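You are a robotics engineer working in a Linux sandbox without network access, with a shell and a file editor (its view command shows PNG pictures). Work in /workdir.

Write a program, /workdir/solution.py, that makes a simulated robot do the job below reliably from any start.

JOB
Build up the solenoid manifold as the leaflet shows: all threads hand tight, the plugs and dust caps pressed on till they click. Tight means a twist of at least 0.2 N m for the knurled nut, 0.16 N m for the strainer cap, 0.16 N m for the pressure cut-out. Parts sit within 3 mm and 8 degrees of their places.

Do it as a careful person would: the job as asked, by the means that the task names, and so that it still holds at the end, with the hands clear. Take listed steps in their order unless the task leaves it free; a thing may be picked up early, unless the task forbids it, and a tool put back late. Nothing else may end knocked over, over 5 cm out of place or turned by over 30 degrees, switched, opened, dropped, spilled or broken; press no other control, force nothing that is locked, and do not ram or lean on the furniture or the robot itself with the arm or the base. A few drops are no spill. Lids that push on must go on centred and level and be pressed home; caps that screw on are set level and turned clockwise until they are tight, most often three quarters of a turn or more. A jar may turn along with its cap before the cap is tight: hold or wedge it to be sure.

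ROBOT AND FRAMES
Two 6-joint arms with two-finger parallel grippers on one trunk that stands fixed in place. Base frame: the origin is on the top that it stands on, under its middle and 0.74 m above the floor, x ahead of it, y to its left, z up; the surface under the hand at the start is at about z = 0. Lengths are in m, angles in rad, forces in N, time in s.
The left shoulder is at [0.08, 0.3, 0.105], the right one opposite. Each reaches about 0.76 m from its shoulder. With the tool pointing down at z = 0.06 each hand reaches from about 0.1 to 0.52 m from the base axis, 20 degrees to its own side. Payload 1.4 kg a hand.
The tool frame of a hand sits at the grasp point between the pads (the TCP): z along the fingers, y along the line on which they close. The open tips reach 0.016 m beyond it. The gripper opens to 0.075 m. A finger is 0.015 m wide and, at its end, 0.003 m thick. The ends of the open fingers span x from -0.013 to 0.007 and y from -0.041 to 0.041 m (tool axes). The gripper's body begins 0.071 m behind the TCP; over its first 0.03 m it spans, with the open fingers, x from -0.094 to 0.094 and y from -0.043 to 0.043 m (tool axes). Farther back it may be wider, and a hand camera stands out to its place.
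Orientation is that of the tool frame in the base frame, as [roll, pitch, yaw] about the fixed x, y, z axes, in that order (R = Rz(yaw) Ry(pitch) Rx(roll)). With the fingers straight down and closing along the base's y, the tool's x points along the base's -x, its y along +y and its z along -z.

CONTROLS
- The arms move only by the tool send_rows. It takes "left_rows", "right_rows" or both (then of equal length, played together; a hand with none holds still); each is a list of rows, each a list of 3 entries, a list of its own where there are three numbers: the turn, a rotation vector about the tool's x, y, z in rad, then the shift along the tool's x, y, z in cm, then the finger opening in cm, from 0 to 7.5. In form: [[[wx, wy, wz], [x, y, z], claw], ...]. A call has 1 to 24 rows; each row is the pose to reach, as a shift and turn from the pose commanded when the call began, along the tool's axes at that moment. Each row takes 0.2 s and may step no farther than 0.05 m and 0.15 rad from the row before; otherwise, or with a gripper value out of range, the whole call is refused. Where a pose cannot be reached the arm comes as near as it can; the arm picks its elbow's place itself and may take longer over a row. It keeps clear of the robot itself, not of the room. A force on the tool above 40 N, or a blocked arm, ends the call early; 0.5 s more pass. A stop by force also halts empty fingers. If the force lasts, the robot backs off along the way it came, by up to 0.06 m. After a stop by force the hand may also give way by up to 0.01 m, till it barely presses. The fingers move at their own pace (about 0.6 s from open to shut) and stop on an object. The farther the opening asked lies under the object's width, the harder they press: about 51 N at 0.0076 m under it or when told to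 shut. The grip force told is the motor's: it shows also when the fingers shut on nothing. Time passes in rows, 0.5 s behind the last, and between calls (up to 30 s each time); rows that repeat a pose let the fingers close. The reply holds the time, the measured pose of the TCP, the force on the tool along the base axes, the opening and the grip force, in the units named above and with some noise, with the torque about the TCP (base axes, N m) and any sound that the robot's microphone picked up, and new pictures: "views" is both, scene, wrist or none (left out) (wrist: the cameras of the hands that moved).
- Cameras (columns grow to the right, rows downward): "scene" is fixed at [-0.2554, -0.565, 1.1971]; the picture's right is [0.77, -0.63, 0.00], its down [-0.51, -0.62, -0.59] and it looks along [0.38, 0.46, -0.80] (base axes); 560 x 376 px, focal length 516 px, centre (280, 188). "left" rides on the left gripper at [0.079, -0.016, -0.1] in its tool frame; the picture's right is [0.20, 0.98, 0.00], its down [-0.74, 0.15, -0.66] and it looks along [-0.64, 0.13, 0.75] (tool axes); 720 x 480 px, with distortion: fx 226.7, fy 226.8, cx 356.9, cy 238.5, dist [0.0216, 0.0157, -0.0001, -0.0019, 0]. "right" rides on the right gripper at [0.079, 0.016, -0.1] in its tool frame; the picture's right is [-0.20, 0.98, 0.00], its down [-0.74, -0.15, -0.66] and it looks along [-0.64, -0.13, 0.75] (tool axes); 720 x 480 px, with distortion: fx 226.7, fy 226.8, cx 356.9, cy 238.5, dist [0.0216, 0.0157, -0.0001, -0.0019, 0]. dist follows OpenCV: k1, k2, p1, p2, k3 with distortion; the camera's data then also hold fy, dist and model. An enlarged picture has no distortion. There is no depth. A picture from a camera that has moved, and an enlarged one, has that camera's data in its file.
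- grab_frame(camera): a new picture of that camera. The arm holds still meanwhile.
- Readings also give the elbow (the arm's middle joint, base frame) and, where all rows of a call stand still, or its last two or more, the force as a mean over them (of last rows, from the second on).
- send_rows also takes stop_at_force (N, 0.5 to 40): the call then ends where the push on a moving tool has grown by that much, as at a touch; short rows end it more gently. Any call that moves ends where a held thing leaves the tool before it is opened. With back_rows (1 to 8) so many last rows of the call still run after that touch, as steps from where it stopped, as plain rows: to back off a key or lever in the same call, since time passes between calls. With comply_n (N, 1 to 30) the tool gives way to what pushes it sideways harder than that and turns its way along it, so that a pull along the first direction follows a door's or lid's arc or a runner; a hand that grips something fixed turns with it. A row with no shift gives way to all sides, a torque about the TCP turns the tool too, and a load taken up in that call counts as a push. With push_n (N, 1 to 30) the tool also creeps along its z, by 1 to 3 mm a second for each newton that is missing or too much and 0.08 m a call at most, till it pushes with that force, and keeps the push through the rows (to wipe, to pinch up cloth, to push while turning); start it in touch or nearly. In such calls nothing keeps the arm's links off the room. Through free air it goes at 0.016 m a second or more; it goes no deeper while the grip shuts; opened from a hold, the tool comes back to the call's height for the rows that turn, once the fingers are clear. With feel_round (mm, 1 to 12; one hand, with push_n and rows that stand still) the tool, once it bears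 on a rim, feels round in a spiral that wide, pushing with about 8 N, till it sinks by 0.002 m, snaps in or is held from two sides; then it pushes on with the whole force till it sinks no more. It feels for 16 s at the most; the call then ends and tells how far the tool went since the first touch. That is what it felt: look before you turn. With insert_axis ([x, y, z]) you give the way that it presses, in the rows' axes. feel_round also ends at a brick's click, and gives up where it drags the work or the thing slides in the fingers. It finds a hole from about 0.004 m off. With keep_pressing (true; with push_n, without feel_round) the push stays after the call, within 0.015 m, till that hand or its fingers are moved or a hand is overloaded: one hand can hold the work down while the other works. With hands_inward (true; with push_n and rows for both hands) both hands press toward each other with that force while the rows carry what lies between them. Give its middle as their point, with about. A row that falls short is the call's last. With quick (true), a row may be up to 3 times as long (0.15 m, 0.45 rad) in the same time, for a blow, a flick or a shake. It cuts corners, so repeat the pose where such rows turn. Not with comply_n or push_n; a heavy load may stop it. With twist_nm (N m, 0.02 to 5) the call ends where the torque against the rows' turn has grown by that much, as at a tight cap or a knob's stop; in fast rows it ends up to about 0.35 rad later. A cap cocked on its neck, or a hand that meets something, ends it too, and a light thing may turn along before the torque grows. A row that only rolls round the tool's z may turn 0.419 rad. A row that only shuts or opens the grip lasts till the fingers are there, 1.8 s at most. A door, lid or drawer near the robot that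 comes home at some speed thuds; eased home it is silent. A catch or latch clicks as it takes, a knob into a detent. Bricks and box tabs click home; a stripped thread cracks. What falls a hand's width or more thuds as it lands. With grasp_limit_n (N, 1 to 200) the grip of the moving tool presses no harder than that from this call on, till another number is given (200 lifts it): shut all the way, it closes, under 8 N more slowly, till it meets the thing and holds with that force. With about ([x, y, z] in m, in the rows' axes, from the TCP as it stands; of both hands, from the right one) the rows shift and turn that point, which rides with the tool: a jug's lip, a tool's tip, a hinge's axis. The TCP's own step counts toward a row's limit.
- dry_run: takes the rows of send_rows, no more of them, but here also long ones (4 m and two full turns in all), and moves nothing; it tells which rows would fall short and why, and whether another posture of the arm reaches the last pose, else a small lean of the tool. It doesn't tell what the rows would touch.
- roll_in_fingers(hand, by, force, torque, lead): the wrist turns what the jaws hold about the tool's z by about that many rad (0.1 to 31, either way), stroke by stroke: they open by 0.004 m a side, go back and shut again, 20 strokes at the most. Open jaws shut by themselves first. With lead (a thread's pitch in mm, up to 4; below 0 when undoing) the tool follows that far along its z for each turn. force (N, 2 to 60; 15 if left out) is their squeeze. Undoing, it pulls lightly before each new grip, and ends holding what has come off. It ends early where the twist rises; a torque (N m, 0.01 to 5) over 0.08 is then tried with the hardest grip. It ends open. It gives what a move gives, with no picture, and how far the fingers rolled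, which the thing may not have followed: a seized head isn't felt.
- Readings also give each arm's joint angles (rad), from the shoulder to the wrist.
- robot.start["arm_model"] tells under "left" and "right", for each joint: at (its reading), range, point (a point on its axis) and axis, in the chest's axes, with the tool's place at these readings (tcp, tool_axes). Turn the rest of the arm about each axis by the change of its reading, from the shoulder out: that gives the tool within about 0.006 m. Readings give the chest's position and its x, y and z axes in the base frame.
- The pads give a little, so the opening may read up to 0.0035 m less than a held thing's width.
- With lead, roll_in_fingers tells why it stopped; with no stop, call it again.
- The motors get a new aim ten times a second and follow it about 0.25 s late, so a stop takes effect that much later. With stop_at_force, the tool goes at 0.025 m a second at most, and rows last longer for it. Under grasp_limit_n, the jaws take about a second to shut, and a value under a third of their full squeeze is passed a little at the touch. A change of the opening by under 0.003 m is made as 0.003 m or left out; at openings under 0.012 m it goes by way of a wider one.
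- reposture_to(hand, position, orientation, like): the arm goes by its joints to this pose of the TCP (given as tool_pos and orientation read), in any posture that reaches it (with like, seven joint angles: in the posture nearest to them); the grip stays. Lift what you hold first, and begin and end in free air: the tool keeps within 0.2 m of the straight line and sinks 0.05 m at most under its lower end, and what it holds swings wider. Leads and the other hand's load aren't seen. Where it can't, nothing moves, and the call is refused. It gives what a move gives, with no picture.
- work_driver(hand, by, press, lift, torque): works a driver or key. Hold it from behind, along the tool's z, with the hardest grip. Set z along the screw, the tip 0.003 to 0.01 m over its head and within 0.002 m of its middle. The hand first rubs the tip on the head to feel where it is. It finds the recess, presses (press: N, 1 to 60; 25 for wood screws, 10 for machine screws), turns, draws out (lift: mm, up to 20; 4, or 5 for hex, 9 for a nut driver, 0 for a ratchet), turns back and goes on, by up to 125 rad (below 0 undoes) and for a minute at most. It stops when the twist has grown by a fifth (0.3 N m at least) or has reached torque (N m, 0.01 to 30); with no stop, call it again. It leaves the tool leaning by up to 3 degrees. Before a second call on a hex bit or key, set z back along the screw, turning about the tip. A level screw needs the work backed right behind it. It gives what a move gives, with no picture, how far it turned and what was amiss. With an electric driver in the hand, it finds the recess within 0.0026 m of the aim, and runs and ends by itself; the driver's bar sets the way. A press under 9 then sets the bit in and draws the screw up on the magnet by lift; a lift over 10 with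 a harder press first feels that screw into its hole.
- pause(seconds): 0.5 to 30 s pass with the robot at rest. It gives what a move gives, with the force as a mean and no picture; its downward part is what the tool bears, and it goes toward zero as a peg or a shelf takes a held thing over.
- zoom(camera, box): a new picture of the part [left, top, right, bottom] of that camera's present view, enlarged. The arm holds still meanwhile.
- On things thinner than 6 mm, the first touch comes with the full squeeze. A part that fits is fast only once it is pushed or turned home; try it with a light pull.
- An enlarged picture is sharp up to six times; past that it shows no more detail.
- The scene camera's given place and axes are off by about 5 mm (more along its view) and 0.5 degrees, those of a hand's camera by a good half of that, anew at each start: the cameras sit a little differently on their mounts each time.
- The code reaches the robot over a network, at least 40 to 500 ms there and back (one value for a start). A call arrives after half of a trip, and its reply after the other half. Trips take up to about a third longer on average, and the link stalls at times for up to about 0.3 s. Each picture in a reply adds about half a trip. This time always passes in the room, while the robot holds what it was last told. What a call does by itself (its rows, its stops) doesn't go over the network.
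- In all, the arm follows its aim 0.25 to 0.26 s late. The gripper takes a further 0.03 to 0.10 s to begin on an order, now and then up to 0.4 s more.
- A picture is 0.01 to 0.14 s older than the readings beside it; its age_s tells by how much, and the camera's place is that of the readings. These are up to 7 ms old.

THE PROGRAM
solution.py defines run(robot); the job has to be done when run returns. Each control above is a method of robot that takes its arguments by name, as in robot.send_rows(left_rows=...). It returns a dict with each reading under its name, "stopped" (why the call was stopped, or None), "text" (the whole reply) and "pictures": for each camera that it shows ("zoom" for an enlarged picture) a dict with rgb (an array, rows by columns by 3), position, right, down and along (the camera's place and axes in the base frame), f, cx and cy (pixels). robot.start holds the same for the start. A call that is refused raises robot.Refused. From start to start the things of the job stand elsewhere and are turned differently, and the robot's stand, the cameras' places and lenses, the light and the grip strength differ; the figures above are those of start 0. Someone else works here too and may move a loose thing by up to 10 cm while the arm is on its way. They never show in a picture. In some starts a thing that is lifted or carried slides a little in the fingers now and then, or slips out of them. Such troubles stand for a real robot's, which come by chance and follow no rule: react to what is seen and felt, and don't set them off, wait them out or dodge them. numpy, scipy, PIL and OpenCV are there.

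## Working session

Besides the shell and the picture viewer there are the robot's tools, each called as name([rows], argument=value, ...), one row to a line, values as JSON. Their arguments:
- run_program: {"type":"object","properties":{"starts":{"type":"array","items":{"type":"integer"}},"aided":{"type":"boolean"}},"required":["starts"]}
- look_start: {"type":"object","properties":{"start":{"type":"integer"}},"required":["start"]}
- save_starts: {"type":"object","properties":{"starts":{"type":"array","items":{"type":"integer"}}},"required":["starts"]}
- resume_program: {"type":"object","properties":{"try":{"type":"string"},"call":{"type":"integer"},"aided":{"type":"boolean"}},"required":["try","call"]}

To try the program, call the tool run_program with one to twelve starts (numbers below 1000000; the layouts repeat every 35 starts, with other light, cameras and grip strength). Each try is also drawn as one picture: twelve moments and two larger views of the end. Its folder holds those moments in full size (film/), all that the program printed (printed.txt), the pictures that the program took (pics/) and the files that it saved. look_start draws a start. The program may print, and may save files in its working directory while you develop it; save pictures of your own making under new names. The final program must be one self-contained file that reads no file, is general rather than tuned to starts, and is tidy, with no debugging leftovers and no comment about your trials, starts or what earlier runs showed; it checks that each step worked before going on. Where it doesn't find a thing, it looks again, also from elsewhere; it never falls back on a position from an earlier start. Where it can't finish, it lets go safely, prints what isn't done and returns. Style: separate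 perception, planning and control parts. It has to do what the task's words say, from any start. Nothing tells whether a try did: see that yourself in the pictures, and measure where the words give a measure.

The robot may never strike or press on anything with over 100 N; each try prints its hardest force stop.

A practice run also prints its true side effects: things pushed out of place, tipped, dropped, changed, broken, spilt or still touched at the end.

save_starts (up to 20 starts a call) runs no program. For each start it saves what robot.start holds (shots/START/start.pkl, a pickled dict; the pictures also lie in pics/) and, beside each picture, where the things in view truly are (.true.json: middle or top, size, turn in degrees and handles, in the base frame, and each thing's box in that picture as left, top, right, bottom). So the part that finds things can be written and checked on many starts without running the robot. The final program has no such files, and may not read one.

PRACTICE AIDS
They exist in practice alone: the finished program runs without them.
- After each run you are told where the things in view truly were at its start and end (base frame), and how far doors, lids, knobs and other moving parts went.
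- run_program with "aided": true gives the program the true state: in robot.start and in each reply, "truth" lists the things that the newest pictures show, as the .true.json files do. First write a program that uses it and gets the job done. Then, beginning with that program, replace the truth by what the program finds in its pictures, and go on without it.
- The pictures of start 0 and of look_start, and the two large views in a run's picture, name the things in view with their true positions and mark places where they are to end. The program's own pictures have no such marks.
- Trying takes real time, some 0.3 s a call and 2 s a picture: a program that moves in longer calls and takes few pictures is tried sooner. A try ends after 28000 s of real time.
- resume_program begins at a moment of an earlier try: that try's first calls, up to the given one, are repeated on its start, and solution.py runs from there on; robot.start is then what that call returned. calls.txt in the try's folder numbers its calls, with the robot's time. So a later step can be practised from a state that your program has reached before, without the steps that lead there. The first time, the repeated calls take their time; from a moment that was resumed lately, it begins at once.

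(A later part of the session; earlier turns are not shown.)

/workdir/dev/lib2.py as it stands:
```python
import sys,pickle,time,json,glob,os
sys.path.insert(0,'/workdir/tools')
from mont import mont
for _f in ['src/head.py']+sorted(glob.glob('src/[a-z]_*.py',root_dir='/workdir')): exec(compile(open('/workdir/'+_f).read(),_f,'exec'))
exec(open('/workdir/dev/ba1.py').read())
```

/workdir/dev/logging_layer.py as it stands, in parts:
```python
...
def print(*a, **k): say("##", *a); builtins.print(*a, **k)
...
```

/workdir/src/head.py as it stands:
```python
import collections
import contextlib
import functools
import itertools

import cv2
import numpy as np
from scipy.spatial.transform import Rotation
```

```bash
cd /workdir; cat src/j_job.py dev/exp2.py dev/logging_layer.py dev/rl.py; ls tools runs
```

```text
# =====================================================================================================================
# The job
# =====================================================================================================================

# A part's place on the manifold, the height of its foot where it first meets its seat, and how it goes on.
Step = collections.namedtuple("Step", "kind place mouth method")
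STEPS = [Step(STRAINER, (HOUSING, 0, 58), 86, "slide"),
         Step(RED_CAP, (HOUSING, STUB, 52), 65.5, "press"), Step(BLUE_CAP, (NIPPLE, STUB, 52), 65.5, "press"),
         Step(STRAINER_CAP, (HOUSING, 0, 73), 86, "screw"), Step(CUT_OUT, (NIPPLE, 0, 63), 74, "screw"),
         *[Step(RING, (x, 0, 49), 105.5, "slide") for x in POSTS],
         *[Step(kind, (x, 0, 56), 105.5, "slide") for kind, x in zip((BLUE_COIL, GREEN_COIL, RED_COIL), POSTS)],
         *[Step(NUT, (x, 0, 96), 105.5, "screw") for x in POSTS],
         *[Step(PLUG, (x, -39, 66.4), 77, "press") for x in POSTS]]


class Job:
    def __init__(self, robot):
        self.robot, self.world = robot, World(robot.start)
        self.eyes = Eyes(robot, self.world)
        self.finder = Finder(self.eyes)
        self.arms = {side: Arm(robot, self.world, side) for side in SIDES}

    def park(self, side):
        if np.abs(self.arms[side].joints - PARKED).max() > 0.1:
            self.arms[side].travel(PARKED)

    def arm(self, side):
        """An arm to work with, once the other is out of its way."""
        self.park(SIDES[side == "left"])
        return self.arms[side]

    def look_from_near(self, side, point, distances, near, without=None):
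        """Brings a hand's camera to where it sees a point; tells whether there is such a place."""
        arm = self.arm(side)
        for joints in itertools.islice(viewpoints(self.world, side, point, distances, near, without), 4):
            with contextlib.suppress(Trouble):
                arm.travel(joints)
                return True
        return False

    def calibrate(self, side):
        world, eyes = self.world, self.eyes
        for x, distances, roll in ((0, (0.2, 0.25, 0.3), 0), (-0.06, (0.1, 0.15, 0.2, 0.3), 1.2),
                                   (0.06, (0.1, 0.15, 0.2, 0.3), -1.2)):
            point = apply(world.frame(world.manifold), (x, 0, 0.04))
            near = np.r_[self.arms[side].joints[0], FOLDED[1:5], roll]
            if self.look_from_near(side, point, distances, near, world.manifold):
                view = eyes.take(side)
                eyes.measure_fingers(view)
                eyes.measure_thing(view, world.manifold, retries=10)

    def survey(self):
        for row, column in itertools.product(range(3), repeat=2):
            size = self.eyes.lenses["scene"].size / 3
            box = [float(edge) for edge in (*(size * (column, row)), *(size * (column + 1, row + 1)))]
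            self.finder.detect(self.eyes.adopt("scene", self.robot.zoom(camera="scene", box=box)["pictures"]["zoom"]))

    def prepare(self):
        world, eyes = self.world, self.eyes
        view = eyes.adopt("scene", self.robot.start["pictures"]["scene"])
        eyes.find_manifold(view) and eyes.find_leaflet(view)
        for side in SIDES:
            self.park(side)
        view = eyes.take("scene")
        world.leaflet.parent or eyes.find_leaflet(view)
        eyes.measure_thing(eyes.take("scene", world.frame(world.manifold)[:3, 3], 0.5), world.manifold)
        for side in SIDES:
            self.calibrate(side)
            self.park(side)
        self.finder.restart()
        self.survey()

    def seat(self, step):
        return self.world.frame(self.world.manifold) @ pose(np.array(step.place) * MM)

    def inspect(self, part, hold):
        """Looks at a part on the bench from close by, with the hand that is to take it."""
        arm, middle = self.arm(hold.side), apply(self.world.frame(part), part.shape.middle)
        hover = arm.joints_for(shifted(hold.tool, HOVER * Z))[0]
        if hold.tool[2, 0] > -0.3:
            arm.travel(hover, max(hold.opening, min(hold.width + 0.03, WIDEST)))
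        else:
            self.look_from_near(hold.side, middle, (0.06, 0.09), hover, part)
        if not self.finder.confirm(self.eyes.take(hold.side, middle, 0.14), part):
            raise Trouble(f"the {part.kind.name} is not where it was")

    def pick(self, part, hold):
        arm, intended = self.arm(hold.side), inv(hold.tool) @ hold.station.frame
        hover = shifted(hold.tool, HOVER * Z)
        if np.linalg.norm((arm.joints_for(hover)[0] - arm.joints) * SWEEP) > 0.02:
            arm.travel(arm.joints_for(hover)[0], hold.opening)
            self.eyes.measure_thing(self.eyes.take(hold.side, apply(self.world.frame(part), part.shape.middle), 0.14), part)
        tool = self.world.frame(part) @ inv(intended)
        arm.opening = hold.opening
        arm.settle(shifted(tool, 0.6 * HOVER * Z), 1.5 * MM)
        arm.settle(shifted(tool, 4 * MM * Z), 1.5 * MM)
        arm.settle(tool, 0.7 * MM, 0.004, 3)
        arm.grip(part.kind.squeeze) if part.kind is not RING else arm.grip(200, 22 * MM)
        if abs(arm.gap - hold.width + 1 * MM) > 4 * MM:
            arm.release(hold.opening)
            arm.glide(hover)
            raise Trouble(f"the {part.kind.name} was not gripped well")
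        self.world.attach(part, hold.side, intended)
        arm.glide(shifted(arm.tool, HOVER * Z), rests=0)

    def carry(self, part, hold):
        """Takes a held part to above a station and measures how it sits in the hand."""
        arm = self.arm(hold.side)
        arm.travel(arm.joints_for(shifted(hold.tool, hold.station.lift * Z))[0])
        if hold.station.seated:
            self.eyes.measure_thing(self.eyes.take(hold.side), self.world.manifold)
        view = self.eyes.take(hold.side, apply(self.world.frame(part), part.shape.middle), 0.14)
        if not self.finder.confirm_held(view, part):
            print("held part not confirmed")
        return arm

    def set_down(self, part, hold):
        spun = hold.tool @ self.world.belief.values[part]
        arm = self.carry(part, hold)
        tool = spun @ inv(self.world.belief.values[part])
        arm.settle(shifted(tool, 5 * MM * Z), 1.2 * MM)
        arm.glide(shifted(tool, -0.5 * MM * Z), 0.003)
        arm.release(hold.opening)
        self.world.put(part, "bench", hold.station.frame, resting_spread(hold.station.frame, part.kind, 3 * MM, 5 * DEG))
        arm.glide(shifted(arm.tool, HOVER * Z))

    def fit_on(self, part, hold, step):
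        spin = inv(hold.station.frame) @ hold.tool @ self.world.belief.values[part]
        arm = self.carry(part, hold)
        tool = self.seat(step) @ spin @ inv(self.world.belief.values[part])
        travel = (step.mouth - step.place[2]) * MM
        arm.settle(shifted(tool, (travel + 3 * MM) * Z), 0.5 * MM, 0.004)
        self.experiment(arm, part, step, tool, travel)
        arm.release(hold.opening)
        self.world.put(part, "manifold", pose(np.array(step.place) * MM), spread_of([1 * MM, 1 * MM, 8 * MM], 2 * DEG))
        arm.glide(shifted(tool, hold.station.lift * Z))
        self.eyes.measure_thing(self.eyes.take(hold.side), self.world.manifold)
        self.eyes.measure_thing(self.eyes.take(hold.side, apply(self.world.frame(part), part.shape.middle), 0.14), part, retries=6)
        print("seated", part.kind.name, (self.world.belief.values[part][:3, 3] / MM).round(1))

    def do(self, step):
        world = self.world
        goal = Station(self.seat(step), (step.mouth - step.place[2] + 10) * MM, 0, True)
        part = min((part for part in world.parts if part.kind is step.kind and part.parent == "bench"),
                   key=lambda part: np.linalg.norm(world.frame(part)[:3, 3] - goal.frame[:3, 3]))
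        while part.parent != "manifold":
            holds = Router(world, part).plan(goal._replace(frame=self.seat(step)))
            if not holds:
                raise Trouble("no plan")
            if part.parent == "bench":
                self.inspect(part, holds[0])
                self.pick(part, Router(world, part).plan(goal._replace(frame=self.seat(step)))[0])
            elif holds[0].station.seated:
                self.fit_on(part, holds[0], step)
            else:
                self.set_down(part, holds[0])

def truth_near(job, point):
    T = job.robot.truth or []
    if isinstance(T, dict): T = T.get("things", [])
    T = [t for t in T if "centre" in t and np.linalg.norm((np.array(t["centre"]) - point)[:2]) < 0.025 and t["centre"][2] > 0.03]
    return " ; ".join("%s %s" % (t["name"], " ".join(str(v) for k, v in t.items() if k not in ("name", "box", "size", "boxes"))) for t in T)[:400]

def fit_on(self, part, hold, step):
    world, eyes = self.world, self.eyes
    spin = inv(hold.station.frame) @ hold.tool @ world.belief.values[part]
    arm = self.carry(part, hold)
    at = lambda z: self.seat(step) @ pose((z - step.place[2]) * MM * Z) @ spin @ inv(world.belief.values[part])
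    def where(tag=""):
        f = inv(world.frame(world.manifold)) @ world.frame(part)
        d = (f[:3, 3] / MM - (*step.place[:2], 0))
        say("    AT", tag, d.round(1), "tilt", (f[:2, 2] / DEG).round(1), "F", arm.force); return d[2]
    def look(held=True):
        view = eyes.take(arm.side, apply(world.frame(part), part.shape.middle), 0.2)
        eyes.measure_thing(view, world.manifold)
        if held: self.finder.confirm_held(view, part)
        say("    TRUTH", truth_near(self, self.seat(step)[:3, 3])); where("look")
    def wiggle(z, r):
        t = at(z); n = 20
        arm.follow([shifted(t, r * min(1, 0.5 + k / 20, (n - 1 - k) / 3) * np.array([np.cos(k * 1.1), np.sin(k * 1.1), 0])) for k in range(n)], 0.005, 2)
    arm.settle(at(step.mouth + 6), 1 * MM, 0.004)
    look()
    arm.settle(at(step.mouth + 3), 0.5 * MM, 0.004); where("hover")
    if step.method == "slide":
        z = step.mouth + 3
        while z > step.place[2]:
            z = max(step.place[2], z - (8 if z > step.mouth - 15 else 20))
            arm.glide(at(z), 0.003)
            if where(z) > z + 2.5:
                wiggle(max(z, where() - 3.5), 3 * MM); arm.glide(at(z), 0.003)
                if where("wiggled") > z + 2.5: break
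            if z > step.mouth - 15: look()
        arm.glide(at(where()), 0.003)
    elif step.method == "press":
        arm.heard = ""
        for z in np.arange(step.mouth - 2, step.place[2] - 16, -3.0):
            arm.glide(at(z), 0.002); where(z)
            if "click" in arm.heard or arm.force[2] > 28: break
            if z > step.mouth - 6: look()
        look()
        arm.glide(at(where()), 0.003)
    else:
        centre = self.seat(step)[:3, 3]
        about = lambda a: pose(centre, a * Z) @ pose(-centre)
        angles = np.arange(-3, 3.01, 0.1); j, room = arm.model.inverse(np.array([about(a) @ at(step.mouth + 3) for a in angles]))
        ok = (room > 0.04) & (np.abs(j[:, 5]) < 1.3)
        ok[ok] = Space(world, arm.side, hold.opening).distances(j[ok], hold.opening, False, 0.02)[1] > 0.006
        lo, hi = angles[ok].min(), angles[ok].max(); say("    range", lo, hi, ok.sum())
        arm.follow([about(a) @ at(step.mouth + 3) for a in np.linspace(0, hi, 12)], 0.02); look()
        arm.settle(about(hi) @ at(step.mouth + 3), 0.5 * MM, 0.004)
        z = step.mouth + 3
        while z > step.place[2] - 2:
            z -= 2.5; arm.glide(about(hi) @ at(z), 0.002)
            if where(z) > z + 2.5: break
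        look()
        held = world.belief.values[part]
        for stroke in range(10):
            z = where("stroke")
            r = arm.follow([about(a) @ at(z - 1.5) for a in np.linspace(hi, lo, 24)], 0.01, twist_nm=0.25)
            a = heading((arm.tool @ inv(at(z)))[:3, 0]); where("turned %.2f" % (hi - a))
            look(stroke < 2)
            if r["stopped"]:
                for k in range(5):
                    a -= 0.08; arm.glide(about(a) @ at(where()), 0.004); look(False)
                    if a < lo: break
                if hi - a < 1.2: break
            z = where(); arm.release(hold.opening)
            arm.follow([about(b) @ at(z) for b in np.linspace(a, hi, 24)], 0.02)
            arm.settle(about(hi) @ at(z), 0.8 * MM, 0.004)
            arm.grip(part.kind.squeeze)
    z = where("end")
    arm.release(hold.opening)
    world.put(part, "manifold", pose(np.array([*step.place[:2], step.place[2] if step.method == "slide" else z]) * MM), spread_of([1 * MM, 1 * MM, 5 * MM], 2 * DEG))
    arm.glide(shifted(arm.tool, (step.mouth - z + 20) * MM * Z) if step.method == "slide" else shifted(arm.tool, 0.02 * Z))
    view = eyes.take(arm.side, apply(world.frame(part), part.shape.middle), 0.2)
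    eyes.measure_thing(view, world.manifold); eyes.measure_thing(view, part, retries=6)
    say("    TRUTH", truth_near(self, self.seat(step)[:3, 3]))
    print("seated", part.kind.name, (world.belief.values[part][:3, 3] / MM).round(1))
Job.fit_on = fit_on
_wrap(Job, "fit_on", before=lambda self, part, *a, **k: say("== fit_on", part.kind.name))

def do(self, step):
    world = self.world; refused = []
    goal = Station(self.seat(step), (step.mouth - step.place[2] + 10) * MM, 0, True)
    part = min((part for part in world.parts if part.kind is step.kind and part.parent == "bench"),
               key=lambda part: np.linalg.norm(world.frame(part)[:3, 3] - goal.frame[:3, 3]))
    for _ in range(14):
        if part.parent == "manifold": return
        holds = Router(world, part, refused).plan(goal._replace(frame=self.seat(step)))
        if not holds: raise Trouble("no plan")
        try:
            if part.parent == "bench":
                self.inspect(part, holds[0])
                self.pick(part, Router(world, part, refused).plan(goal._replace(frame=self.seat(step)))[0])
            elif holds[0].station.seated: self.fit_on(part, holds[0], step)
            else: self.set_down(part, holds[0])
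        except Trouble as t:
            print("trouble", str(t)[:80]); refused.append((holds[0].side, holds[0].tool))
            if "free way" not in str(t):
                arm = self.arms[holds[0].side]; arm.release(holds[0].opening); world.lose(part); arm.glide(shifted(arm.tool, 0.02 * Z)); return
Job.do = do
def run(robot):
    job = Job(Spy(robot))
    try:
        job.prepare()
        print("missing", [p.kind.name for p in job.world.missing()])
        for step in STEPS:
            try: job.do(step)
            except Exception:
                print(traceback.format_exc()[-100:]); say(traceback.format_exc())
                if any(job.world.held(s) for s in SIDES): break
    except Exception: print(traceback.format_exc())
    dump(job)

# ---- development logging ----
import pickle, time, traceback, builtins, os
np.set_printoptions(precision=4, suppress=True, linewidth=200)
_LOG = open("log.txt", "w", buffering=1)
_REC = []
def say(*a): _LOG.write(" ".join(str(x) for x in a) + "\n")
def print(*a, **k): say("##", *a); builtins.print(*a, **k)
def mmdeg(d): return " ".join("%.1f" % a for a in np.r_[d[:3] / MM, d[3:] / DEG])
def name_of(shape):
    return next((k.name for k in KINDS if k.shape is shape), "manifold" if shape is MANIFOLD else "leaflet" if shape is LEAFLET else "fingers")
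class Spy:
    def __init__(s, robot): s.r, s.start, s.n, s.clock, s.truth = robot, robot.start, 0, 0, {}
    def __getattr__(s, name):
        f = getattr(s.r, name)
        if name == "Refused": return f
        def call(**kw):
            r = f(**kw); s.n += 1; s.clock = r.get("clock", s.clock)
            _REC.append((name, kw, {k: v for k, v in r.items() if k != "pictures"},
                         {c: {k: v for k, v in p.items() if k != "rgb"} for c, p in (r.get("pictures") or {}).items()}))
            if r.get("truth"): s.truth = r["truth"]
            side = "left" if "left_rows" in kw or kw.get("hand") == "left" else "right"
            if name not in ("zoom", "grab_frame", "dry_run"):
                extra = [l for l in r["text"].split("\n") if l.strip() and not l.lstrip().startswith(("left_", "right_", "clock", "chest", "left joints", "right joints", "stopped"))]
                say("[%d %.0fs]" % (s.n, s.clock), name[:4], side[0], len(kw.get(side + "_rows", [])), {k: v for k, v in kw.items() if "rows" not in k} or "",
                    "gap %.1f" % (r[side + "_grip_width"] * 1000), "g", r[side + "_finger_force"], "F", r[side + "_contact_force"], "T", r[side + "_torque"], (r["stopped"] or "")[:110], " / ".join(extra)[:400])
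            else: say("[%d]" % s.n, name, kw.get("camera"))
            return r
        return call
def _note(self, view, shape, best, step, surprise):
    say("    fit", view.name, name_of(shape), "q%.2f n%d s%.1f |" % (best.quality, best.count, surprise), mmdeg(step))
    _FITS.append(dict(call=view.call, camera=view.camera, wood=view.wood, shape=name_of(shape), frame=best.frame, quality=best.quality, surprise=surprise, joints=view.joints, name=view.name,
        information=best.information, gaps=dict(self.world.gaps), all_joints=dict(self.world.joints), tools={s: self.world.origin(s).frame for s in SIDES},
        things=[(name_of(t.shape), t.parent, self.world.frame(t)) for t in (self.world.manifold, self.world.leaflet, *self.world.parts) if t.parent]))
_FITS = []
Eyes.note = _note
Eyes.remark = lambda self, view, place, f: say("    cand", (place[:2] * 1000).round(), f.kind.name, "up", f.frame[2, :3].round() + 0, "g%.0f q%.2f sh%.2f" % (f.gain, f.quality, f.shown))
def _wrap(cls, name, before=None, after=None):
    f = getattr(cls, name)
    def g(self, *a, **k):
        if before: before(self, *a, **k)
        t = time.process_time(); r = f(self, *a, **k)
        if after: after(self, r, time.process_time() - t, *a, **k)
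        return r
    setattr(cls, name, g)
_wrap(Eyes, "adopt", after=lambda self, r, t, *a, **k: setattr(r, "call", self.robot.n))
_wrap(Arm, "glide", after=lambda self, r, t, tool, *a, **k: say("    miss", mmdeg(difference(self.tool, tool))))
_wrap(Arm, "travel", after=lambda self, r, t, goal, *a, **k: say("    arrive", ((self.joints - goal) * 1000).round(), "cpu %.1f" % t))
_wrap(Router, "plan", after=lambda self, H, t, *a, **k: say("  plan", self.kind.name, "cpu %.1f" % t, " | ".join("%s(%.3f %.3f) t%d o%.0f c%.1f" % (h.side[0], *h.tool[:2, 3], np.arccos(-h.tool[2, 2].clip(-1, 1)) / DEG * np.sign(h.tool[2, 0]), (h.opening - h.width) * 500, h.cost) for h in H)))
for _n in ("inspect", "pick", "set_down", "fit_on"):
    _wrap(Job, _n, before=lambda self, part, *a, _n=_n, **k: say("==", _n, part.kind.name, (self.world.frame(part)[:3, 3] * 1000).round(1)))
def dump(job):
    say("cpu total", time.process_time())
    for t in (job.world.manifold, *job.world.parts):
        if t.parent: say("thing", name_of(t.shape), t.parent, (apply(job.world.frame(t), t.kind.hull.middle if t.kind else (0, 0, 0)) * 1000).round(1), (rotvec(job.world.frame(t)) / DEG).round(1))
    pickle.dump(dict(start=job.robot.start, calls=_REC, fits=_FITS), open("rec.pkl", "wb"))
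exec(open('/workdir/dev/lib2.py').read())
from PIL import Image
class Run:
    def __init__(s,d):
        s.d=d=glob.glob('/workdir/runs/'+d+'*')[0] if not os.path.isdir(d) else d
        s.rec=pickle.load(open(d+'/rec.pkl','rb')); s.calls=s.rec['calls']; s.fits=s.rec['fits']
        z=sorted(glob.glob(d+'/pics/*_zoom.png'),key=lambda f:int(os.path.basename(f).split('_')[0])); n=[i+1 for i,c in enumerate(s.calls) if c[0]=='zoom']
        s.files=dict(zip(n,z)); assert len(n)==len(z),(len(n),len(z))
    def rgb(s,n): return np.array(Image.open(s.files[n]).convert('RGB'))
    def pic(s,n): return dict(s.calls[n-1][3]['zoom'],rgb=s.rgb(n))
    def view(s,f):
        v=View(s.pic(f['call'])); v.camera=f['camera']; v.wood=f['wood']; return v
    def sheet(s,ns,out,cols=3,w=480):
        ims=[]
        for n in ns:
            im=s.rgb(n).copy(); cv2.putText(im,str(n),(5,30),0,1,(0,255,255),2); ims.append(im)
        mont(ims,out,cols,w)
SHAPES={k.name:k.shape for k in KINDS}; SHAPES.update(manifold=MANIFOLD,leaflet=LEAFLET)
runs:
002_start1
003_start0
004_start0
005_start0
006_start0
007_start0
008_start0
008_start2
008_start7
008_start9
009_start0
010_start0
011_start9
012_start0
013_start0
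013_start3
014_start0
014_start3
015_start0
015_start1
015_start5

tools:
mont.py
ops.sh
ops2.sh
view.py
```

```bash
cd /workdir; for s in 0 1 5; do d=runs/015_start$s; ls $d | tr '\n' ' '; echo; grep -c '' $d/calls.txt; tail -2 $d/calls.txt | cut -c1-200; grep "cpu total" $d/log.txt; grep -c zoom $d/calls.txt; done; cat tools/ops.sh tools/ops2.sh; cat dev/lib2.py dev/ba1.py dev/parts1.py; du -sh runs; df -h . | tail -1
```

```text
calls.txt film film.png log.txt pics printed.txt rec.pkl solution.py 
868
867 1687.6 s send_rows
868 1687.8 s zoom
cpu total 128.964869661
179
calls.txt film film.png log.txt pics printed.txt rec.pkl solution.py 
770
769 1483.4 s send_rows
770 1483.6 s zoom
cpu total 157.035998627
155
calls.txt film film.png log.txt pics printed.txt rec.pkl solution.py 
655
654 1140.5 s send_rows
655 1140.6 s zoom
cpu total 125.378312402
134
#!/bin/bash
# ops.sh run name [n-th]: the log of one fit_on
awk -v name="$2" -v nth="${3:-1}" '/^== fit_on/{ if (index($0,name)) {c++; p=(c==nth)} else p=0 } /^  plan/{p=0} p' runs/$1/log.txt | grep -v -E "zoom|miss|arrive|fit (left|right) manifold" | awk '{ if ($0 ~ /send [lr] [0-9]+  gap/ && $0 !~ /stopped|sound|click|heard/) next; print}' | cut -c1-${W:-230}
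#!/bin/bash
awk -v name="$2" -v nth="${3:-1}" '/^== fit_on/{ if (index($0,name)) {c++; p=(c==nth)} else p=0 } /^  plan/{p=0} p' runs/$1/log.txt | grep -E "twist|click|crack|sound|TRUTH|AT (turned|end|[0-9]|hover|wig)|range|stopped|seated" | sed -E 's/(mesh strainer|seal ring|valve coil) \[[^;]*; //g; s/; the commanded.*//; s/tilt//' | cut -c1-${W:-170}
import sys,pickle,time,json,glob,os
sys.path.insert(0,'/workdir/tools')
from mont import mont
for _f in ['src/head.py']+sorted(glob.glob('src/[a-z]_*.py',root_dir='/workdir')): exec(compile(open('/workdir/'+_f).read(),_f,'exec'))
exec(open('/workdir/dev/ba1.py').read())
np.set_printoptions(precision=4,suppress=True,linewidth=170)
def tool_pose(r,s): return pose(r[s+'_tool_pos'],Rotation.from_euler('xyz',r[s+'_orientation']).as_matrix())
def show(p): return 'dict('+', '.join('%s=%.2f'%kv for kv in p.items())+')'
G=lambda p:type('g',(),p)
def overlay(view,bodies,scale=1.0,others=(),box=None,gain=1):
    im=cv2.resize(cv2.convertScaleAbs(view.rgb,alpha=gain),None,fx=scale,fy=scale,interpolation=cv2.INTER_CUBIC)
    for k,b in enumerate(bodies):
        o=Outline(view,b,[c for c in bodies if c is not b]+list(others),2000)
        for u in o.pixels:
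            x,y=np.round((u+.5)*scale-.5).astype(int); im[y,x]=(0,255,255) if k%2==0 else (255,0,255)
    if box is not None: im=im[max(0,int(box[1]*scale)):int(box[3]*scale),max(0,int(box[0]*scale)):int(box[2]*scale)]
    return im
def bundle(obs,build,params,psig,frames,sched=(8,6,4,3,3,3),verbose=True):
    """obs: list of (view, key for build, index into frames, others); frames: list of [frame in view's world, prior frame, cov]; build(params,key)->solids"""
    free=list(psig);p0=dict(params);n=len(free);N=n+6*len(frames)
    for reach in sched:
        cache={};rows=[]
        for v,key,fi,others in obs:
            if key not in cache:
                B=build(params,key);D=[]
                for k in free:
                    q=dict(params);q[k]+=0.02;D.append((np.concatenate([s.corners for s in build(q,key)])-Shape(B).corners)/0.02)
                cache[key]=(Shape(B),np.array(D))
            S,D=cache[key];T=frames[fi][0]
            o=Outline(v,Body(S,T),others,1500)
            if len(o.points)<3: continue
            off,w=o.offsets(reach);Jb=o.gradient(T)
            st=np.r_[0,np.cumsum([len(s.corners) for s in S.solids])];eye=apply(inv(T),v.eye)
            E=np.concatenate([s.edges[s.outline(eye)]+st[k] for k,s in enumerate(S.solids) if s.sharp])
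            a,b=S.corners[E[:,0]],S.corners[E[:,1]];d=b-a
            lam=np.clip(((o.points[:,None]-a)*d).sum(2)/((d*d).sum(1)+1e-16),0,1);e=np.linalg.norm(a+lam[...,None]*d-o.points[:,None],axis=2).argmin(1);lam=lam[np.arange(len(e)),e][:,None]
            Jp=((D[:,E[e,0]]*(1-lam)+D[:,E[e,1]]*lam)*(Jb[:,:3]@T[:3,:3])).sum(2).T if n else np.zeros((len(e),0))
            rows.append((np.c_[Jp,Jb],np.r_[np.arange(n),n+6*fi+np.arange(6)],off,w))
        x=np.zeros(N)
        for it in range(5):
            H=np.zeros((N,N));g=np.zeros(N)
            for i,k in enumerate(free): H[i,i]=psig[k]**-2;g[i]=-(params[k]-p0[k])*H[i,i]
            for i,(T,T0,C) in enumerate(frames):
                s=slice(n+6*i,n+6*i+6);H[s,s]=np.linalg.inv(C);g[s]=-H[s,s]@difference(T,T0)
            for J,ix,off,w in rows:
                W=0.3*w/(1+((off-J@x[ix])/max(0.8,reach/3))**2)**2
                H[np.ix_(ix,ix)]+=J.T@(J*W[:,None]);g[ix]+=J.T@(W*off)
            x=np.linalg.solve(H,g)
        for i,k in enumerate(free): params[k]+=x[i]
        for i,f in enumerate(frames): f[0]=nudged(f[0],x[n+6*i:n+6*i+6])
        r=np.concatenate([off-J@x[ix] for J,ix,off,w in rows]);w=np.concatenate([a[3] for a in rows])
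        if verbose: print('reach',reach,'n',len(r),'inl',(w*(np.abs(r)<1)).mean().round(3),'med',np.median(np.abs(r)).round(2))
    return dict(zip(free,np.sqrt(np.diag(np.linalg.inv(H)))[:n].round(2)))
def ring(p,c=None): g=G(p);return tube(g.ri,g.ro,0,g.h,DARK)
def nut(p,c=None): g=G(p);return [lathe([(g.r,0),(g.r,g.c1),(g.r1,g.h)],BRASS),rod(g.ri,g.h-1,g.h+.05,ANY)]
def scap(p,c=None): g=G(p);return [lathe([(g.r,0),(g.r,g.c1),(g.r1,g.h)],BRASS)]
def dcap(p,c=RED): g=G(p);return [lathe([(g.r,0),(g.r,g.c1),(g.r1,g.h)],c)]
def strainer(p,c=None): g=G(p);return [rod(g.r,0,g.c1,STEEL),rod(g.r1,g.c1,g.h,STEEL),rod(g.r1,g.h,g.h+.02,LIGHT),rod(g.ri,g.h-1,g.h+.05,DARK)]
def cut(p,c=None): g=G(p);return [rod(g.rh,0,g.z1,BRASS,sharp=False),lathe([(g.rs0,g.z1),(g.rs,g.z1b),(g.rs,g.z2)],STEEL),rod(g.rr,g.z2,g.z3,RED),lathe([(g.r,g.z3),(g.r,g.z4),(g.r1,g.z5)],LIGHT),rod(g.ri,g.z5,g.h,DARK)]
def coil(p,c=GREEN):
    g=G(p);s=[block((-g.w,g.w),(-g.d,g.d),(0,g.h),c),rod(g.ro,g.h-1,g.h+.05,LIGHT),rod(g.ri,g.h-1,g.h+.1,ANY),block((-g.lx,g.lx),(-g.d-.05,0),(g.lz0,g.lz1),LIGHT),
     block((-g.sx,g.sx),(-g.sy,-g.d),(g.sz0,g.sz),c)]
    for xs,ys in (((-g.ox,-g.ix),(-g.oy,g.oy)),((g.ix,g.ox),(-g.oy,g.oy)),((-g.ox,g.ox),(g.iy,g.oy)),((-g.ox,g.ox),(-g.oy,-g.iy))): s.append(block(xs,ys,(g.sz,g.oz),DARK,at=(0,-g.yc,0)))
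    return s
def plug(p,c=None):
    g=G(p);return [block((-g.bx,g.bx),(-g.by,g.by),(0,g.z1),DARK),block((-g.w,g.w),(-g.d0,g.d1),(g.z1,g.h),LIGHT,g.bev),
       rod(g.rh,g.d0,g.y1,LIGHT,at=(0,0,g.gz),axis=-Y,sides=6,phase=g.ph/57.3),lathe([(g.rg,g.y1),(g.rg,g.y2b),(g.rg1,g.y2)],DARK,at=(0,0,g.gz),axis=-Y)]
PP=dict(ring=dict(ri=7.3,ro=11.5,h=8),nut=dict(r=13.3,c1=14.5,r1=12,h=16,ri=6),scap=dict(r=17.7,c1=25,r1=15.7,h=27),dcap=dict(r=10.6,c1=15,r1=9.7,h=16),
 strainer=dict(r=9.8,c1=42,r1=10,h=48,ri=8),cut=dict(rh=8.6,z1=10,rs0=11,rs=12,z1b=11,z2=17,rr=12.8,z3=21.5,r=12.8,z4=43,r1=11,z5=45.3,ri=7.5,h=46),
 coil=dict(w=19,d=19,h=40,ro=12.5,ri=7.22,lx=14.1,lz0=25.9,lz1=33.3,sx=13.4,sy=51.9,sz0=0.4,sz=9.9,ox=13.33,oy=10.33,ix=11.25,iy=8.22,oz=20.9,yc=39),
 plug=dict(bx=10,by=7,z1=10,w=12.5,d0=12.5,d1=12.5,h=36,bev=2,rh=7.5,y1=18,gz=22,ph=0,rg=6.5,y2b=24.5,rg1=5.8,y2=25.5))
766M	runs
/dev/vda        252G  2.4G   79G   3% /
```

```bash
cd /workdir; cat runs/015_start0/printed.txt | cut -c1-200 | head -60; ls runs/015_start0/film; python3 - <<'P'
import pickle
r=pickle.load(open('runs/015_start0/rec.pkl','rb'))
c=r['calls']
for k in (30,31,32,33): print(c[k][0], c[k][2]['text'][:1500]); print('---')
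import json
z=[x for x in c if x[2].get('truth')][-1]
print(json.dumps(z[2]['truth'])[:2500])
P
```

```text
missing []
seated mesh strainer [-148.    -0.4   52.8]
seated red dust cap [-148.    61.6   57.9]
trouble there is no free way
seated blue dust cap [147.9  61.8  57.8]
seated strainer cap [-147.6   -0.3   78.9]
held part not confirmed
held part not confirmed
seated pressure cut-out [148.4   0.1  66.1]
seated seal ring [-71.5  -1.9  53.1]
seated seal ring [ 0.4 -1.6 52.5]
seated seal ring [72.4 -1.4 53.1]
trouble stopped in row 7 (left hand): the held thing left the tool; the commanded pose i
trouble the green coil is not where it was
seated red coil [71.9  0.1 56. ]
seated knurled nut [-71.5  -0.   98.5]
seated knurled nut [ 0.4 -0.3 99. ]
seated knurled nut [72.8 -0.5 99.9]
held part not confirmed
held part not confirmed
seated coil plug [-72.  -39.   54.7]
ds: raise Trouble("no plan")
                  ^^^^^^^^^^^^^^^^^^^^^^^^
<run_path>.Trouble: no plan

ds: raise Trouble("no plan")
                  ^^^^^^^^^^^^^^^^^^^^^^^^
<run_path>.Trouble: no plan

00_0s.png
01_53s.png
02_100s.png
03_166s.png
04_267s.png
05_415s.png
06_572s.png
07_746s.png
08_922s.png
09_1135s.png
10_1412s.png
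11_1688s.png
send_rows clock: 60.7
left_tool_pos: [0.4985, 0.4062, 0.074]
left_orientation: [3.13, 0.117, -2.967]
left_contact_force: [3.4, 1.0, 0.4]
left_mean force: [8.16, 1.84, 2.33]
left_torque: [0.03, 0.03, 0.04]
left_grip_width: 0.0381
left_finger_force: 0.1
left_joint angles: [-0.23, 0.845, 0.0, 0.819, 1.363, 1.576, -0.054]
left_elbow: [0.272, 0.3499, 0.2799]
right_tool_pos: [0.2089, -0.5316, 0.2048]
right_orientation: [3.137, 0.344, 2.145]
right_contact_force: [1.7, -0.3, 0.1]
right_mean force: [1.22, -1.02, 1.27]
right_torque: [-0.01, -0.02, 0.02]
right_grip_width: 0.075
right_finger_force: 0.0
right_joint angles: [-1.004, -0.091, 0.0, 1.588, 1.302, 1.564, -0.005]
right_elbow: [0.0579, -0.2971, 0.3678]
left joints allow a turn about the tool's z of: [1.92, -2.094]
chest position: [0.0001, 0.0001, 0.1051]
chest axes: [[1.0, 0.0, 0.0], [0.0, 1.0, 0.0], [0.0, 0.0, 1.0]]
---
send_rows clock: 62.0
left_tool_pos: [0.4997, 0.4068, 0.0781]
left_orientation: [3.128, 0.124, -2.974]
left_contact_force: [1.0, 0.3, 0.1]
left_mean force: [0.02, -0.53, -0.69]
left_torque: [0.03, 0.01, 0.04]
left_grip_width: 0.0381
left_finger_force: 0.1
left_joint angles: [-0.23, 0.843, 0.0, 0.803, 1.37, 1.576, -0.061]
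left_elbow: [0.271, 0.35, 0.2809]
right_tool_pos: [0.2089, -0.5316, 0.2048]
right_orientation: [3.137, 0.344, 2.145]
right_contact_force: [1.4, -1.1, 0.7]
right_mean force: [1.38, -0.88, 1.36]
right_torque: [-0.02, -0.04, -0.01]
right_grip_width: 0.075
right_finger_force: 0.1
right_joint angles: [-1.004, -0.091, 0.0, 1.588, 1.302, 1.564, -0.005]
right_elbow: [0.0579, -0.2971, 0.3678]
left joints allow a turn about the tool's z of: [1.92, -2.094]
chest position: [0.0001, 0.0001, 0.1051]
chest axes: [[1.0, 0.0, 0.0], [0.0, 1.0, 0.0], [0.0, 0.0, 1.0]]
---
send_rows clock: 63.7
left_tool_pos: [0.5025, 0.4068, 0.0542]
left_orientation: [3.128, 0.124, -2.974]
left_contact_force: [2.5, 0.5, 1.1]
left_mean force: [2.47, 0.87, 0.76]
left_torque: [0.01, -0.01, -0.04]
left_grip_width: 0.0381
left_finger_force: 0.0
left_joint angles: [-0.229, 0.843, 0.0, 0.899, 1.276, 1.576, -0.061]
left_elbow: [0.2709, 0.3491, 0.2809]
right_tool_pos: [0.2089, -0.5316, 0.2048]
right_orientation: [3.137, 0.344, 2.145]
right_contact_force: [0.8, -1.3, 2.4]
right_mean force: [1.09, -1.19, 0.87]
right_torque: [-0.03, -0.02, 0.02]
right_grip_width: 0.075
right_finger_force: 0.1
right_joint angles: [-1.004, -0.091, 0.0, 1.588, 1.302, 1.564, -0.005]
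right_elbow: [0.0579, -0.2971, 0.3678]
left joints allow a turn about the tool's z of: [1.92, -2.094]
chest position: [0.0001, 0.0001, 0.1051]
chest axes: [[1.0, 0.0, 0.0], [0.0, 1.0, 0.0], [0.0, 0.0, 1.0]]
---
send_rows clock: 65.0
left_tool_pos: [0.5, 0.4064, 0.0543]
left_orientation: [3.131, 0.12, -2.971]
left_contact_force: [3.0, -0.3, 1.1]
left_mean force: [7.15, 1.42, 1.31]
left_torque: [0.02, 0.03, -0.04]
left_grip_width: 0.0381
left_finger_force: 0.0
left_joint angles: [-0.23, 0.833, 0.0, 0.916, 1.271, 1.574, -0.059]
left_elbow: [0.27, 0.3491, 0.2829]
right_tool_pos: [0.2089, -0.5316, 0.2048]
right_orientation: [3.137, 0.344, 2.145]
right_contact_force: [1.6, -0.9, 1.3]
right_mean force: [1.75, -1.0, 1.25]
right_torque: [0.01, 0.02, 0.02]
right_grip_width: 0.075
right_finger_force: 0.0
right_joint angles: [-1.004, -0.091, 0.0, 1.588, 1.302, 1.564, -0.005]
right_elbow: [0.0579, -0.2971, 0.3678]
left joints allow a turn about the tool's z of: [2.094, -2.094]
chest position: [0.0001, 0.0001, 0.1051]
chest axes: [[1.0, 0.0, 0.0], [0.0, 1.0, 0.0], [0.0, 0.0, 1.0]]
---
[{"name": "seal ring", "centre": [0.337, 0.239, 0.052], "size": [0.023, 0.023, 0.008], "yaw": 131.0, "tilt": 0, "foot_top_z": [0.048, 0.056]}, {"name": "valve coil", "centre": [0.243, 0.184, 0.02], "size": [0.038, 0.071, 0.04], "yaw": 28.0, "tilt": 180, "foot_top_z": [0.0, 0.04]}, {"name": "seal ring", "centre": [0.33, 0.167, 0.052], "size": [0.023, 0.023, 0.008], "yaw": -10.0, "tilt": 0, "foot_top_z": [0.048, 0.056]}, {"name": "valve coil", "centre": [0.19, 0.256, 0.02], "size": [0.038, 0.071, 0.04], "yaw": 47.0, "tilt": 0, "foot_top_z": [0.0, 0.04]}, {"name": "seal ring", "centre": [0.322, 0.096, 0.052], "size": [0.023, 0.023, 0.008], "yaw": 77.0, "tilt": 0, "foot_top_z": [0.048, 0.056]}, {"name": "valve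 coil", "centre": [0.305, 0.098, 0.076], "size": [0.038, 0.071, 0.04], "yaw": -97.0, "tilt": 0, "foot_top_z": [0.056, 0.096]}, {"name": "mesh strainer", "centre": [0.346, 0.314, 0.076], "size": [0.02, 0.02, 0.048], "yaw": 157.0, "tilt": 0, "foot_top_z": [0.052, 0.1]}, {"name": "knurled nut", "centre": [0.322, 0.096, 0.106], "size": [0.027, 0.027, 0.016], "yaw": 104.0, "tilt": 0, "foot_top_z": [0.098, 0.114]}, {"name": "coil plug", "centre": [0.283, 0.207, 0.013], "size": [0.025, 0.038, 0.036], "yaw": -51.0, "tilt": 90, "foot_top_z": [0.0, 0.025]}, {"name": "knurled nut", "centre": [0.33, 0.167, 0.106], "size": [0.027, 0.027, 0.016], "yaw": -132.0, "tilt": 0, "foot_top_z": [0.098, 0.114]}, {"name": "coil plug", "centre": [0.357, 0.045, 0.021], "size": [0.025, 0.038, 0.036], "yaw": 24.0, "tilt": 90, "foot_top_z": [0.008, 0.033]}, {"name": "knurled nut", "centre": [0.338, 0.239, 0.106], "size": [0.027, 0.027, 0.016], "yaw": -49.0, "tilt": 0, "foot_top_z": [0.098, 0.114]}, {"name": "coil plug", "centre": [0.181, -0.092, 0.013], "size": [0.025, 0.038, 0.036], "yaw": 8.0, "tilt": 90, "foot_top_z": [0.0, 0.025]}, {"name": "strainer cap", "centre": [0.346, 0.314, 0.092], "size": [0.036, 0.036, 0.027], "yaw": -127.0, "tilt": 0, "foot_top_z": [0.078, 0.105]}, {"name": "pressure cut-out", "centre": [0.313, 0.02, 0.088], "size": [0.026, 0.026, 0.046], "yaw": -121.0, "tilt": 0, "foot_top_z": [0.065, 0.111]}, {"name": "dust cap", "centre": [0.408, 0.308, 0.065], "size": [0.022, 0.022, 0.016], "yaw": -55.0, "tilt": 0, "foot_top_z": [0.057, 0.073]}]
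```

View /workdir/runs/015_start0/film.png

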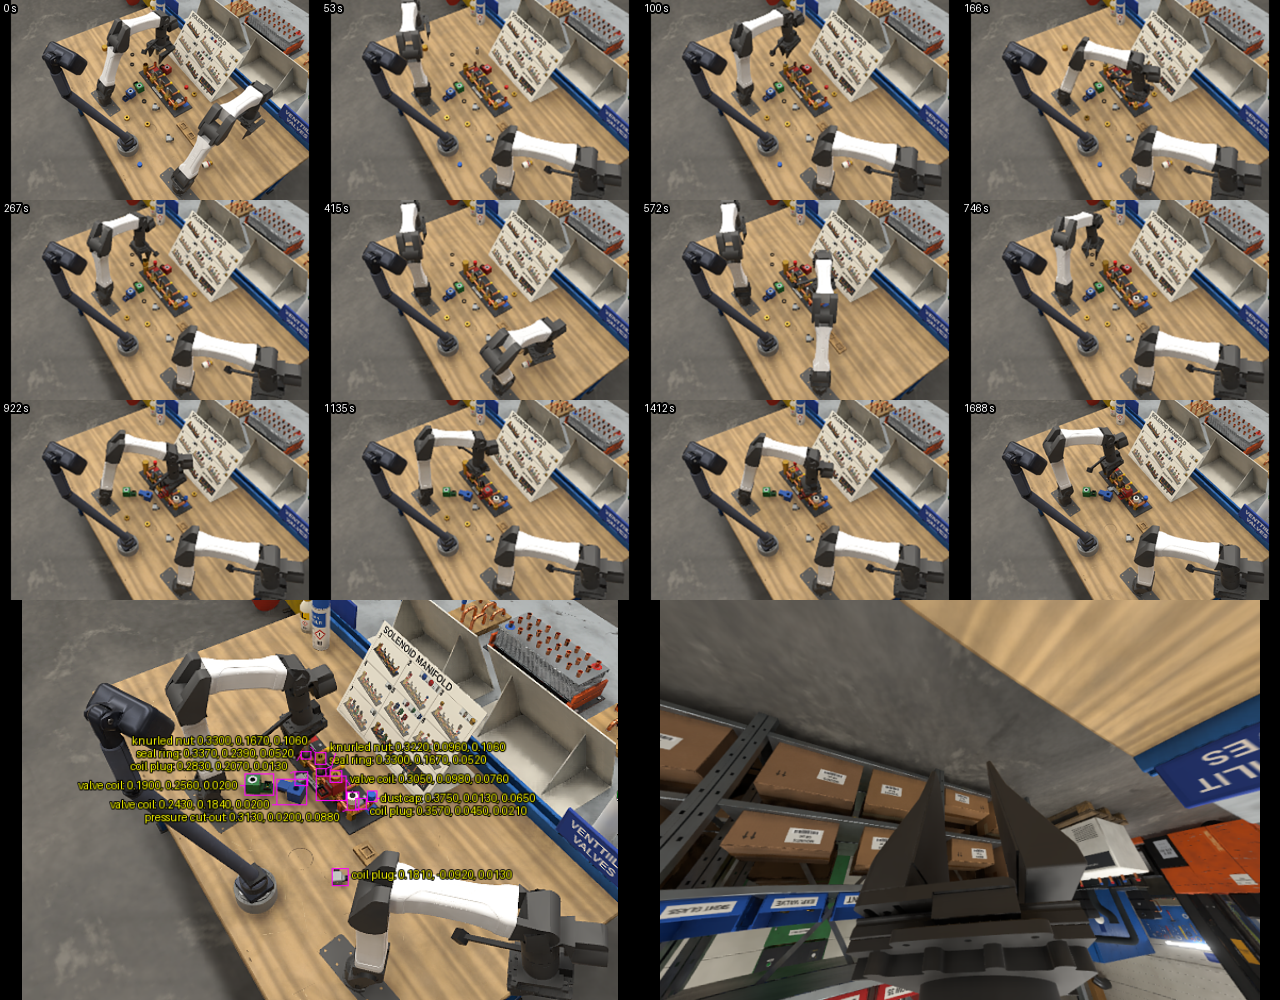

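```bash
cd /workdir; awk '/^== fit_on red dust/{p=1} /^  plan/{p=0} p' runs/015_start0/log.txt | grep -v -E "miss|fit left|arrive" | cut -c1-200 | head -60
```

```text
== fit_on red dust cap
[71 122s] send l 17  gap 21.0 g 34.1 F [1.2, 0.1, 0.5] T [0.01, 0.07, 0.03]  
[72] zoom left
[73] zoom left
[74 125s] send l 4  gap 21.0 g 33.7 F [2.5, -0.7, 0.4] T [0.0, 0.02, 0.01]  
[75 126s] send l 3  gap 21.0 g 33.8 F [-1.3, -0.1, -0.5] T [0.0, 0.03, -0.02]  
[76] zoom left
    TRUTH dust cap [0.407, 0.307, 0.079] -55.0 0 [0.071, 0.087]
    AT look [ 0.2 -0.8 71.1] tilt [0.1 0.1] F [-1.3 -0.1 -0.5]
[77 128s] send l 3  gap 21.0 g 33.3 F [0.0, -0.6, 0.2] T [0.02, 0.03, 0.01]  
[78 130s] send l 3  gap 21.0 g 33.3 F [1.9, 0.3, 1.6] T [0.01, 0.02, 0.01]  
[79 131s] send l 3  gap 21.0 g 33.6 F [-1.0, -1.5, -0.9] T [-0.04, 0.0, 0.0]  
[80 132s] send l 3  gap 21.0 g 33.3 F [-1.3, 0.5, 0.1] T [0.03, -0.02, 0.03]  
[81 134s] send l 3  gap 21.0 g 33.0 F [-1.4, -0.2, 0.1] T [0.04, -0.02, -0.01]  
    AT hover [-0.2 -0.5 67.9] tilt [-0.1 -0. ] F [-1.4 -0.2  0.1]
[82 135s] send l 5  gap 21.0 g 34.0 F [-5.6, -0.7, -2.7] T [0.01, -0.03, 0.01]  
    AT 63.5 [ 0.3 -0.8 65.3] tilt [0.  0.4] F [-5.6 -0.7 -2.7]
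[83] zoom left
    TRUTH dust cap [0.408, 0.308, 0.073] -55.0 0 [0.065, 0.082]
    AT look [-0.1 -0.8 65.5] tilt [-0.   0.4] F [-5.6 -0.7 -2.7]
[84 138s] send l 4  gap 21.0 g 33.6 F [1.4, 0.0, 1.0] T [0.05, -0.03, -0.04]  
    AT 60.5 [-0.  -0.1 62.9] tilt [-0.1  0.2] F [1.4 0.  1. ]
[85] zoom left
    TRUTH dust cap [0.408, 0.308, 0.071] -55.0 0 [0.063, 0.079]
    AT look [-0.1 -0.2 62.9] tilt [-0.1  0.2] F [1.4 0.  1. ]
[86 140s] send l 4  gap 21.0 g 33.9 F [0.9, 0.5, 1.3] T [-0.05, 0.01, 0.0]  
    AT 57.5 [ 0.3 -0.5 60.6] tilt [-0.1  0.1] F [0.9 0.5 1.3]
[87 141s] send l 4  gap 21.0 g 33.5 F [0.2, -0.5, 0.8] T [-0.01, 0.04, -0.03]  
    AT 54.5 [ 0.6 -0.  57.9] tilt [-0.1  0.1] F [ 0.2 -0.5  0.8]
[88 143s] send l 4  gap 21.0 g 33.9 F [2.7, 0.2, 3.5] T [-0.01, 0.02, -0.03]  
    AT 51.5 [ 0.4 -0.1 57.2] tilt [-0.1  0.1] F [2.7 0.2 3.5]
[89 144s] send l 4  gap 21.0 g 34.0 F [2.7, 0.4, 6.4] T [-0.02, -0.05, 0.01]  
    AT 48.5 [ 0.3 -0.  57. ] tilt [-0.1  0.1] F [2.7 0.4 6.4]
[90 146s] send l 4  gap 21.0 g 33.6 F [5.3, -0.1, 8.0] T [0.0, 0.0, -0.01]  
    AT 45.5 [ 0.1 -0.1 56.8] tilt [-0.   0.1] F [ 5.3 -0.1  8. ]
[91 147s] send l 4  gap 21.0 g 33.7 F [2.4, -0.2, 8.3] T [-0.03, 0.0, 0.02]  
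    AT 42.5 [ 0.4  0.  56.6] tilt [-0.  -0.3] F [ 2.4 -0.2  8.3]
[92 149s] send l 4  gap 21.0 g 33.9 F [2.8, -0.5, 8.8] T [-0.03, -0.05, -0.01]  
    AT 39.5 [ 0.5  0.  56.5] tilt [ 0.1 -0.7] F [ 2.8 -0.5  8.8]
[93 150s] send l 4  gap 21.0 g 33.9 F [3.3, 0.7, 11.6] T [0.01, 0.02, -0.02]  
    AT 36.5 [ 0.4 -0.  56.3] tilt [ 0.1 -0.7] F [ 3.3  0.7 11.6]
[94] zoom left
    TRUTH dust cap [0.408, 0.308, 0.065] -55.0 1 [0.057, 0.073]
    AT look [ 0.3 -0.  56.6] tilt [ 0.  -0.7] F [ 3.3  0.7 11.6]
    AT  [ 0.3 -0.  56.6] tilt [ 0.  -0.7] F [ 3.3  0.7 11.6]
[95 154s] send l 11  gap 21.0 g 33.9 F [-3.9, 0.3, -1.1] T [-0.02, -0.02, -0.01]  
    AT end [ 0.5 -0.4 60.7] tilt [-0.1 -0.2] F [-3.9  0.3 -1.1]
[96 155s] send l 1  gap 29.0 g 0.0 F [-2.5, -0.1, -1.1] T [-0.03, -0.01, 0.04]  
[97 157s] send l 5  gap 29.0 g 0.0 F [-1.8, 0.4, -1.3] T [-0.02, -0.04, -0.01]  
[98] zoom left
    TRUTH dust cap [0.408, 0.308, 0.065] -55.0 0 [0.057, 0.073]
## seated red dust cap [-148.    61.6   57.9]
```

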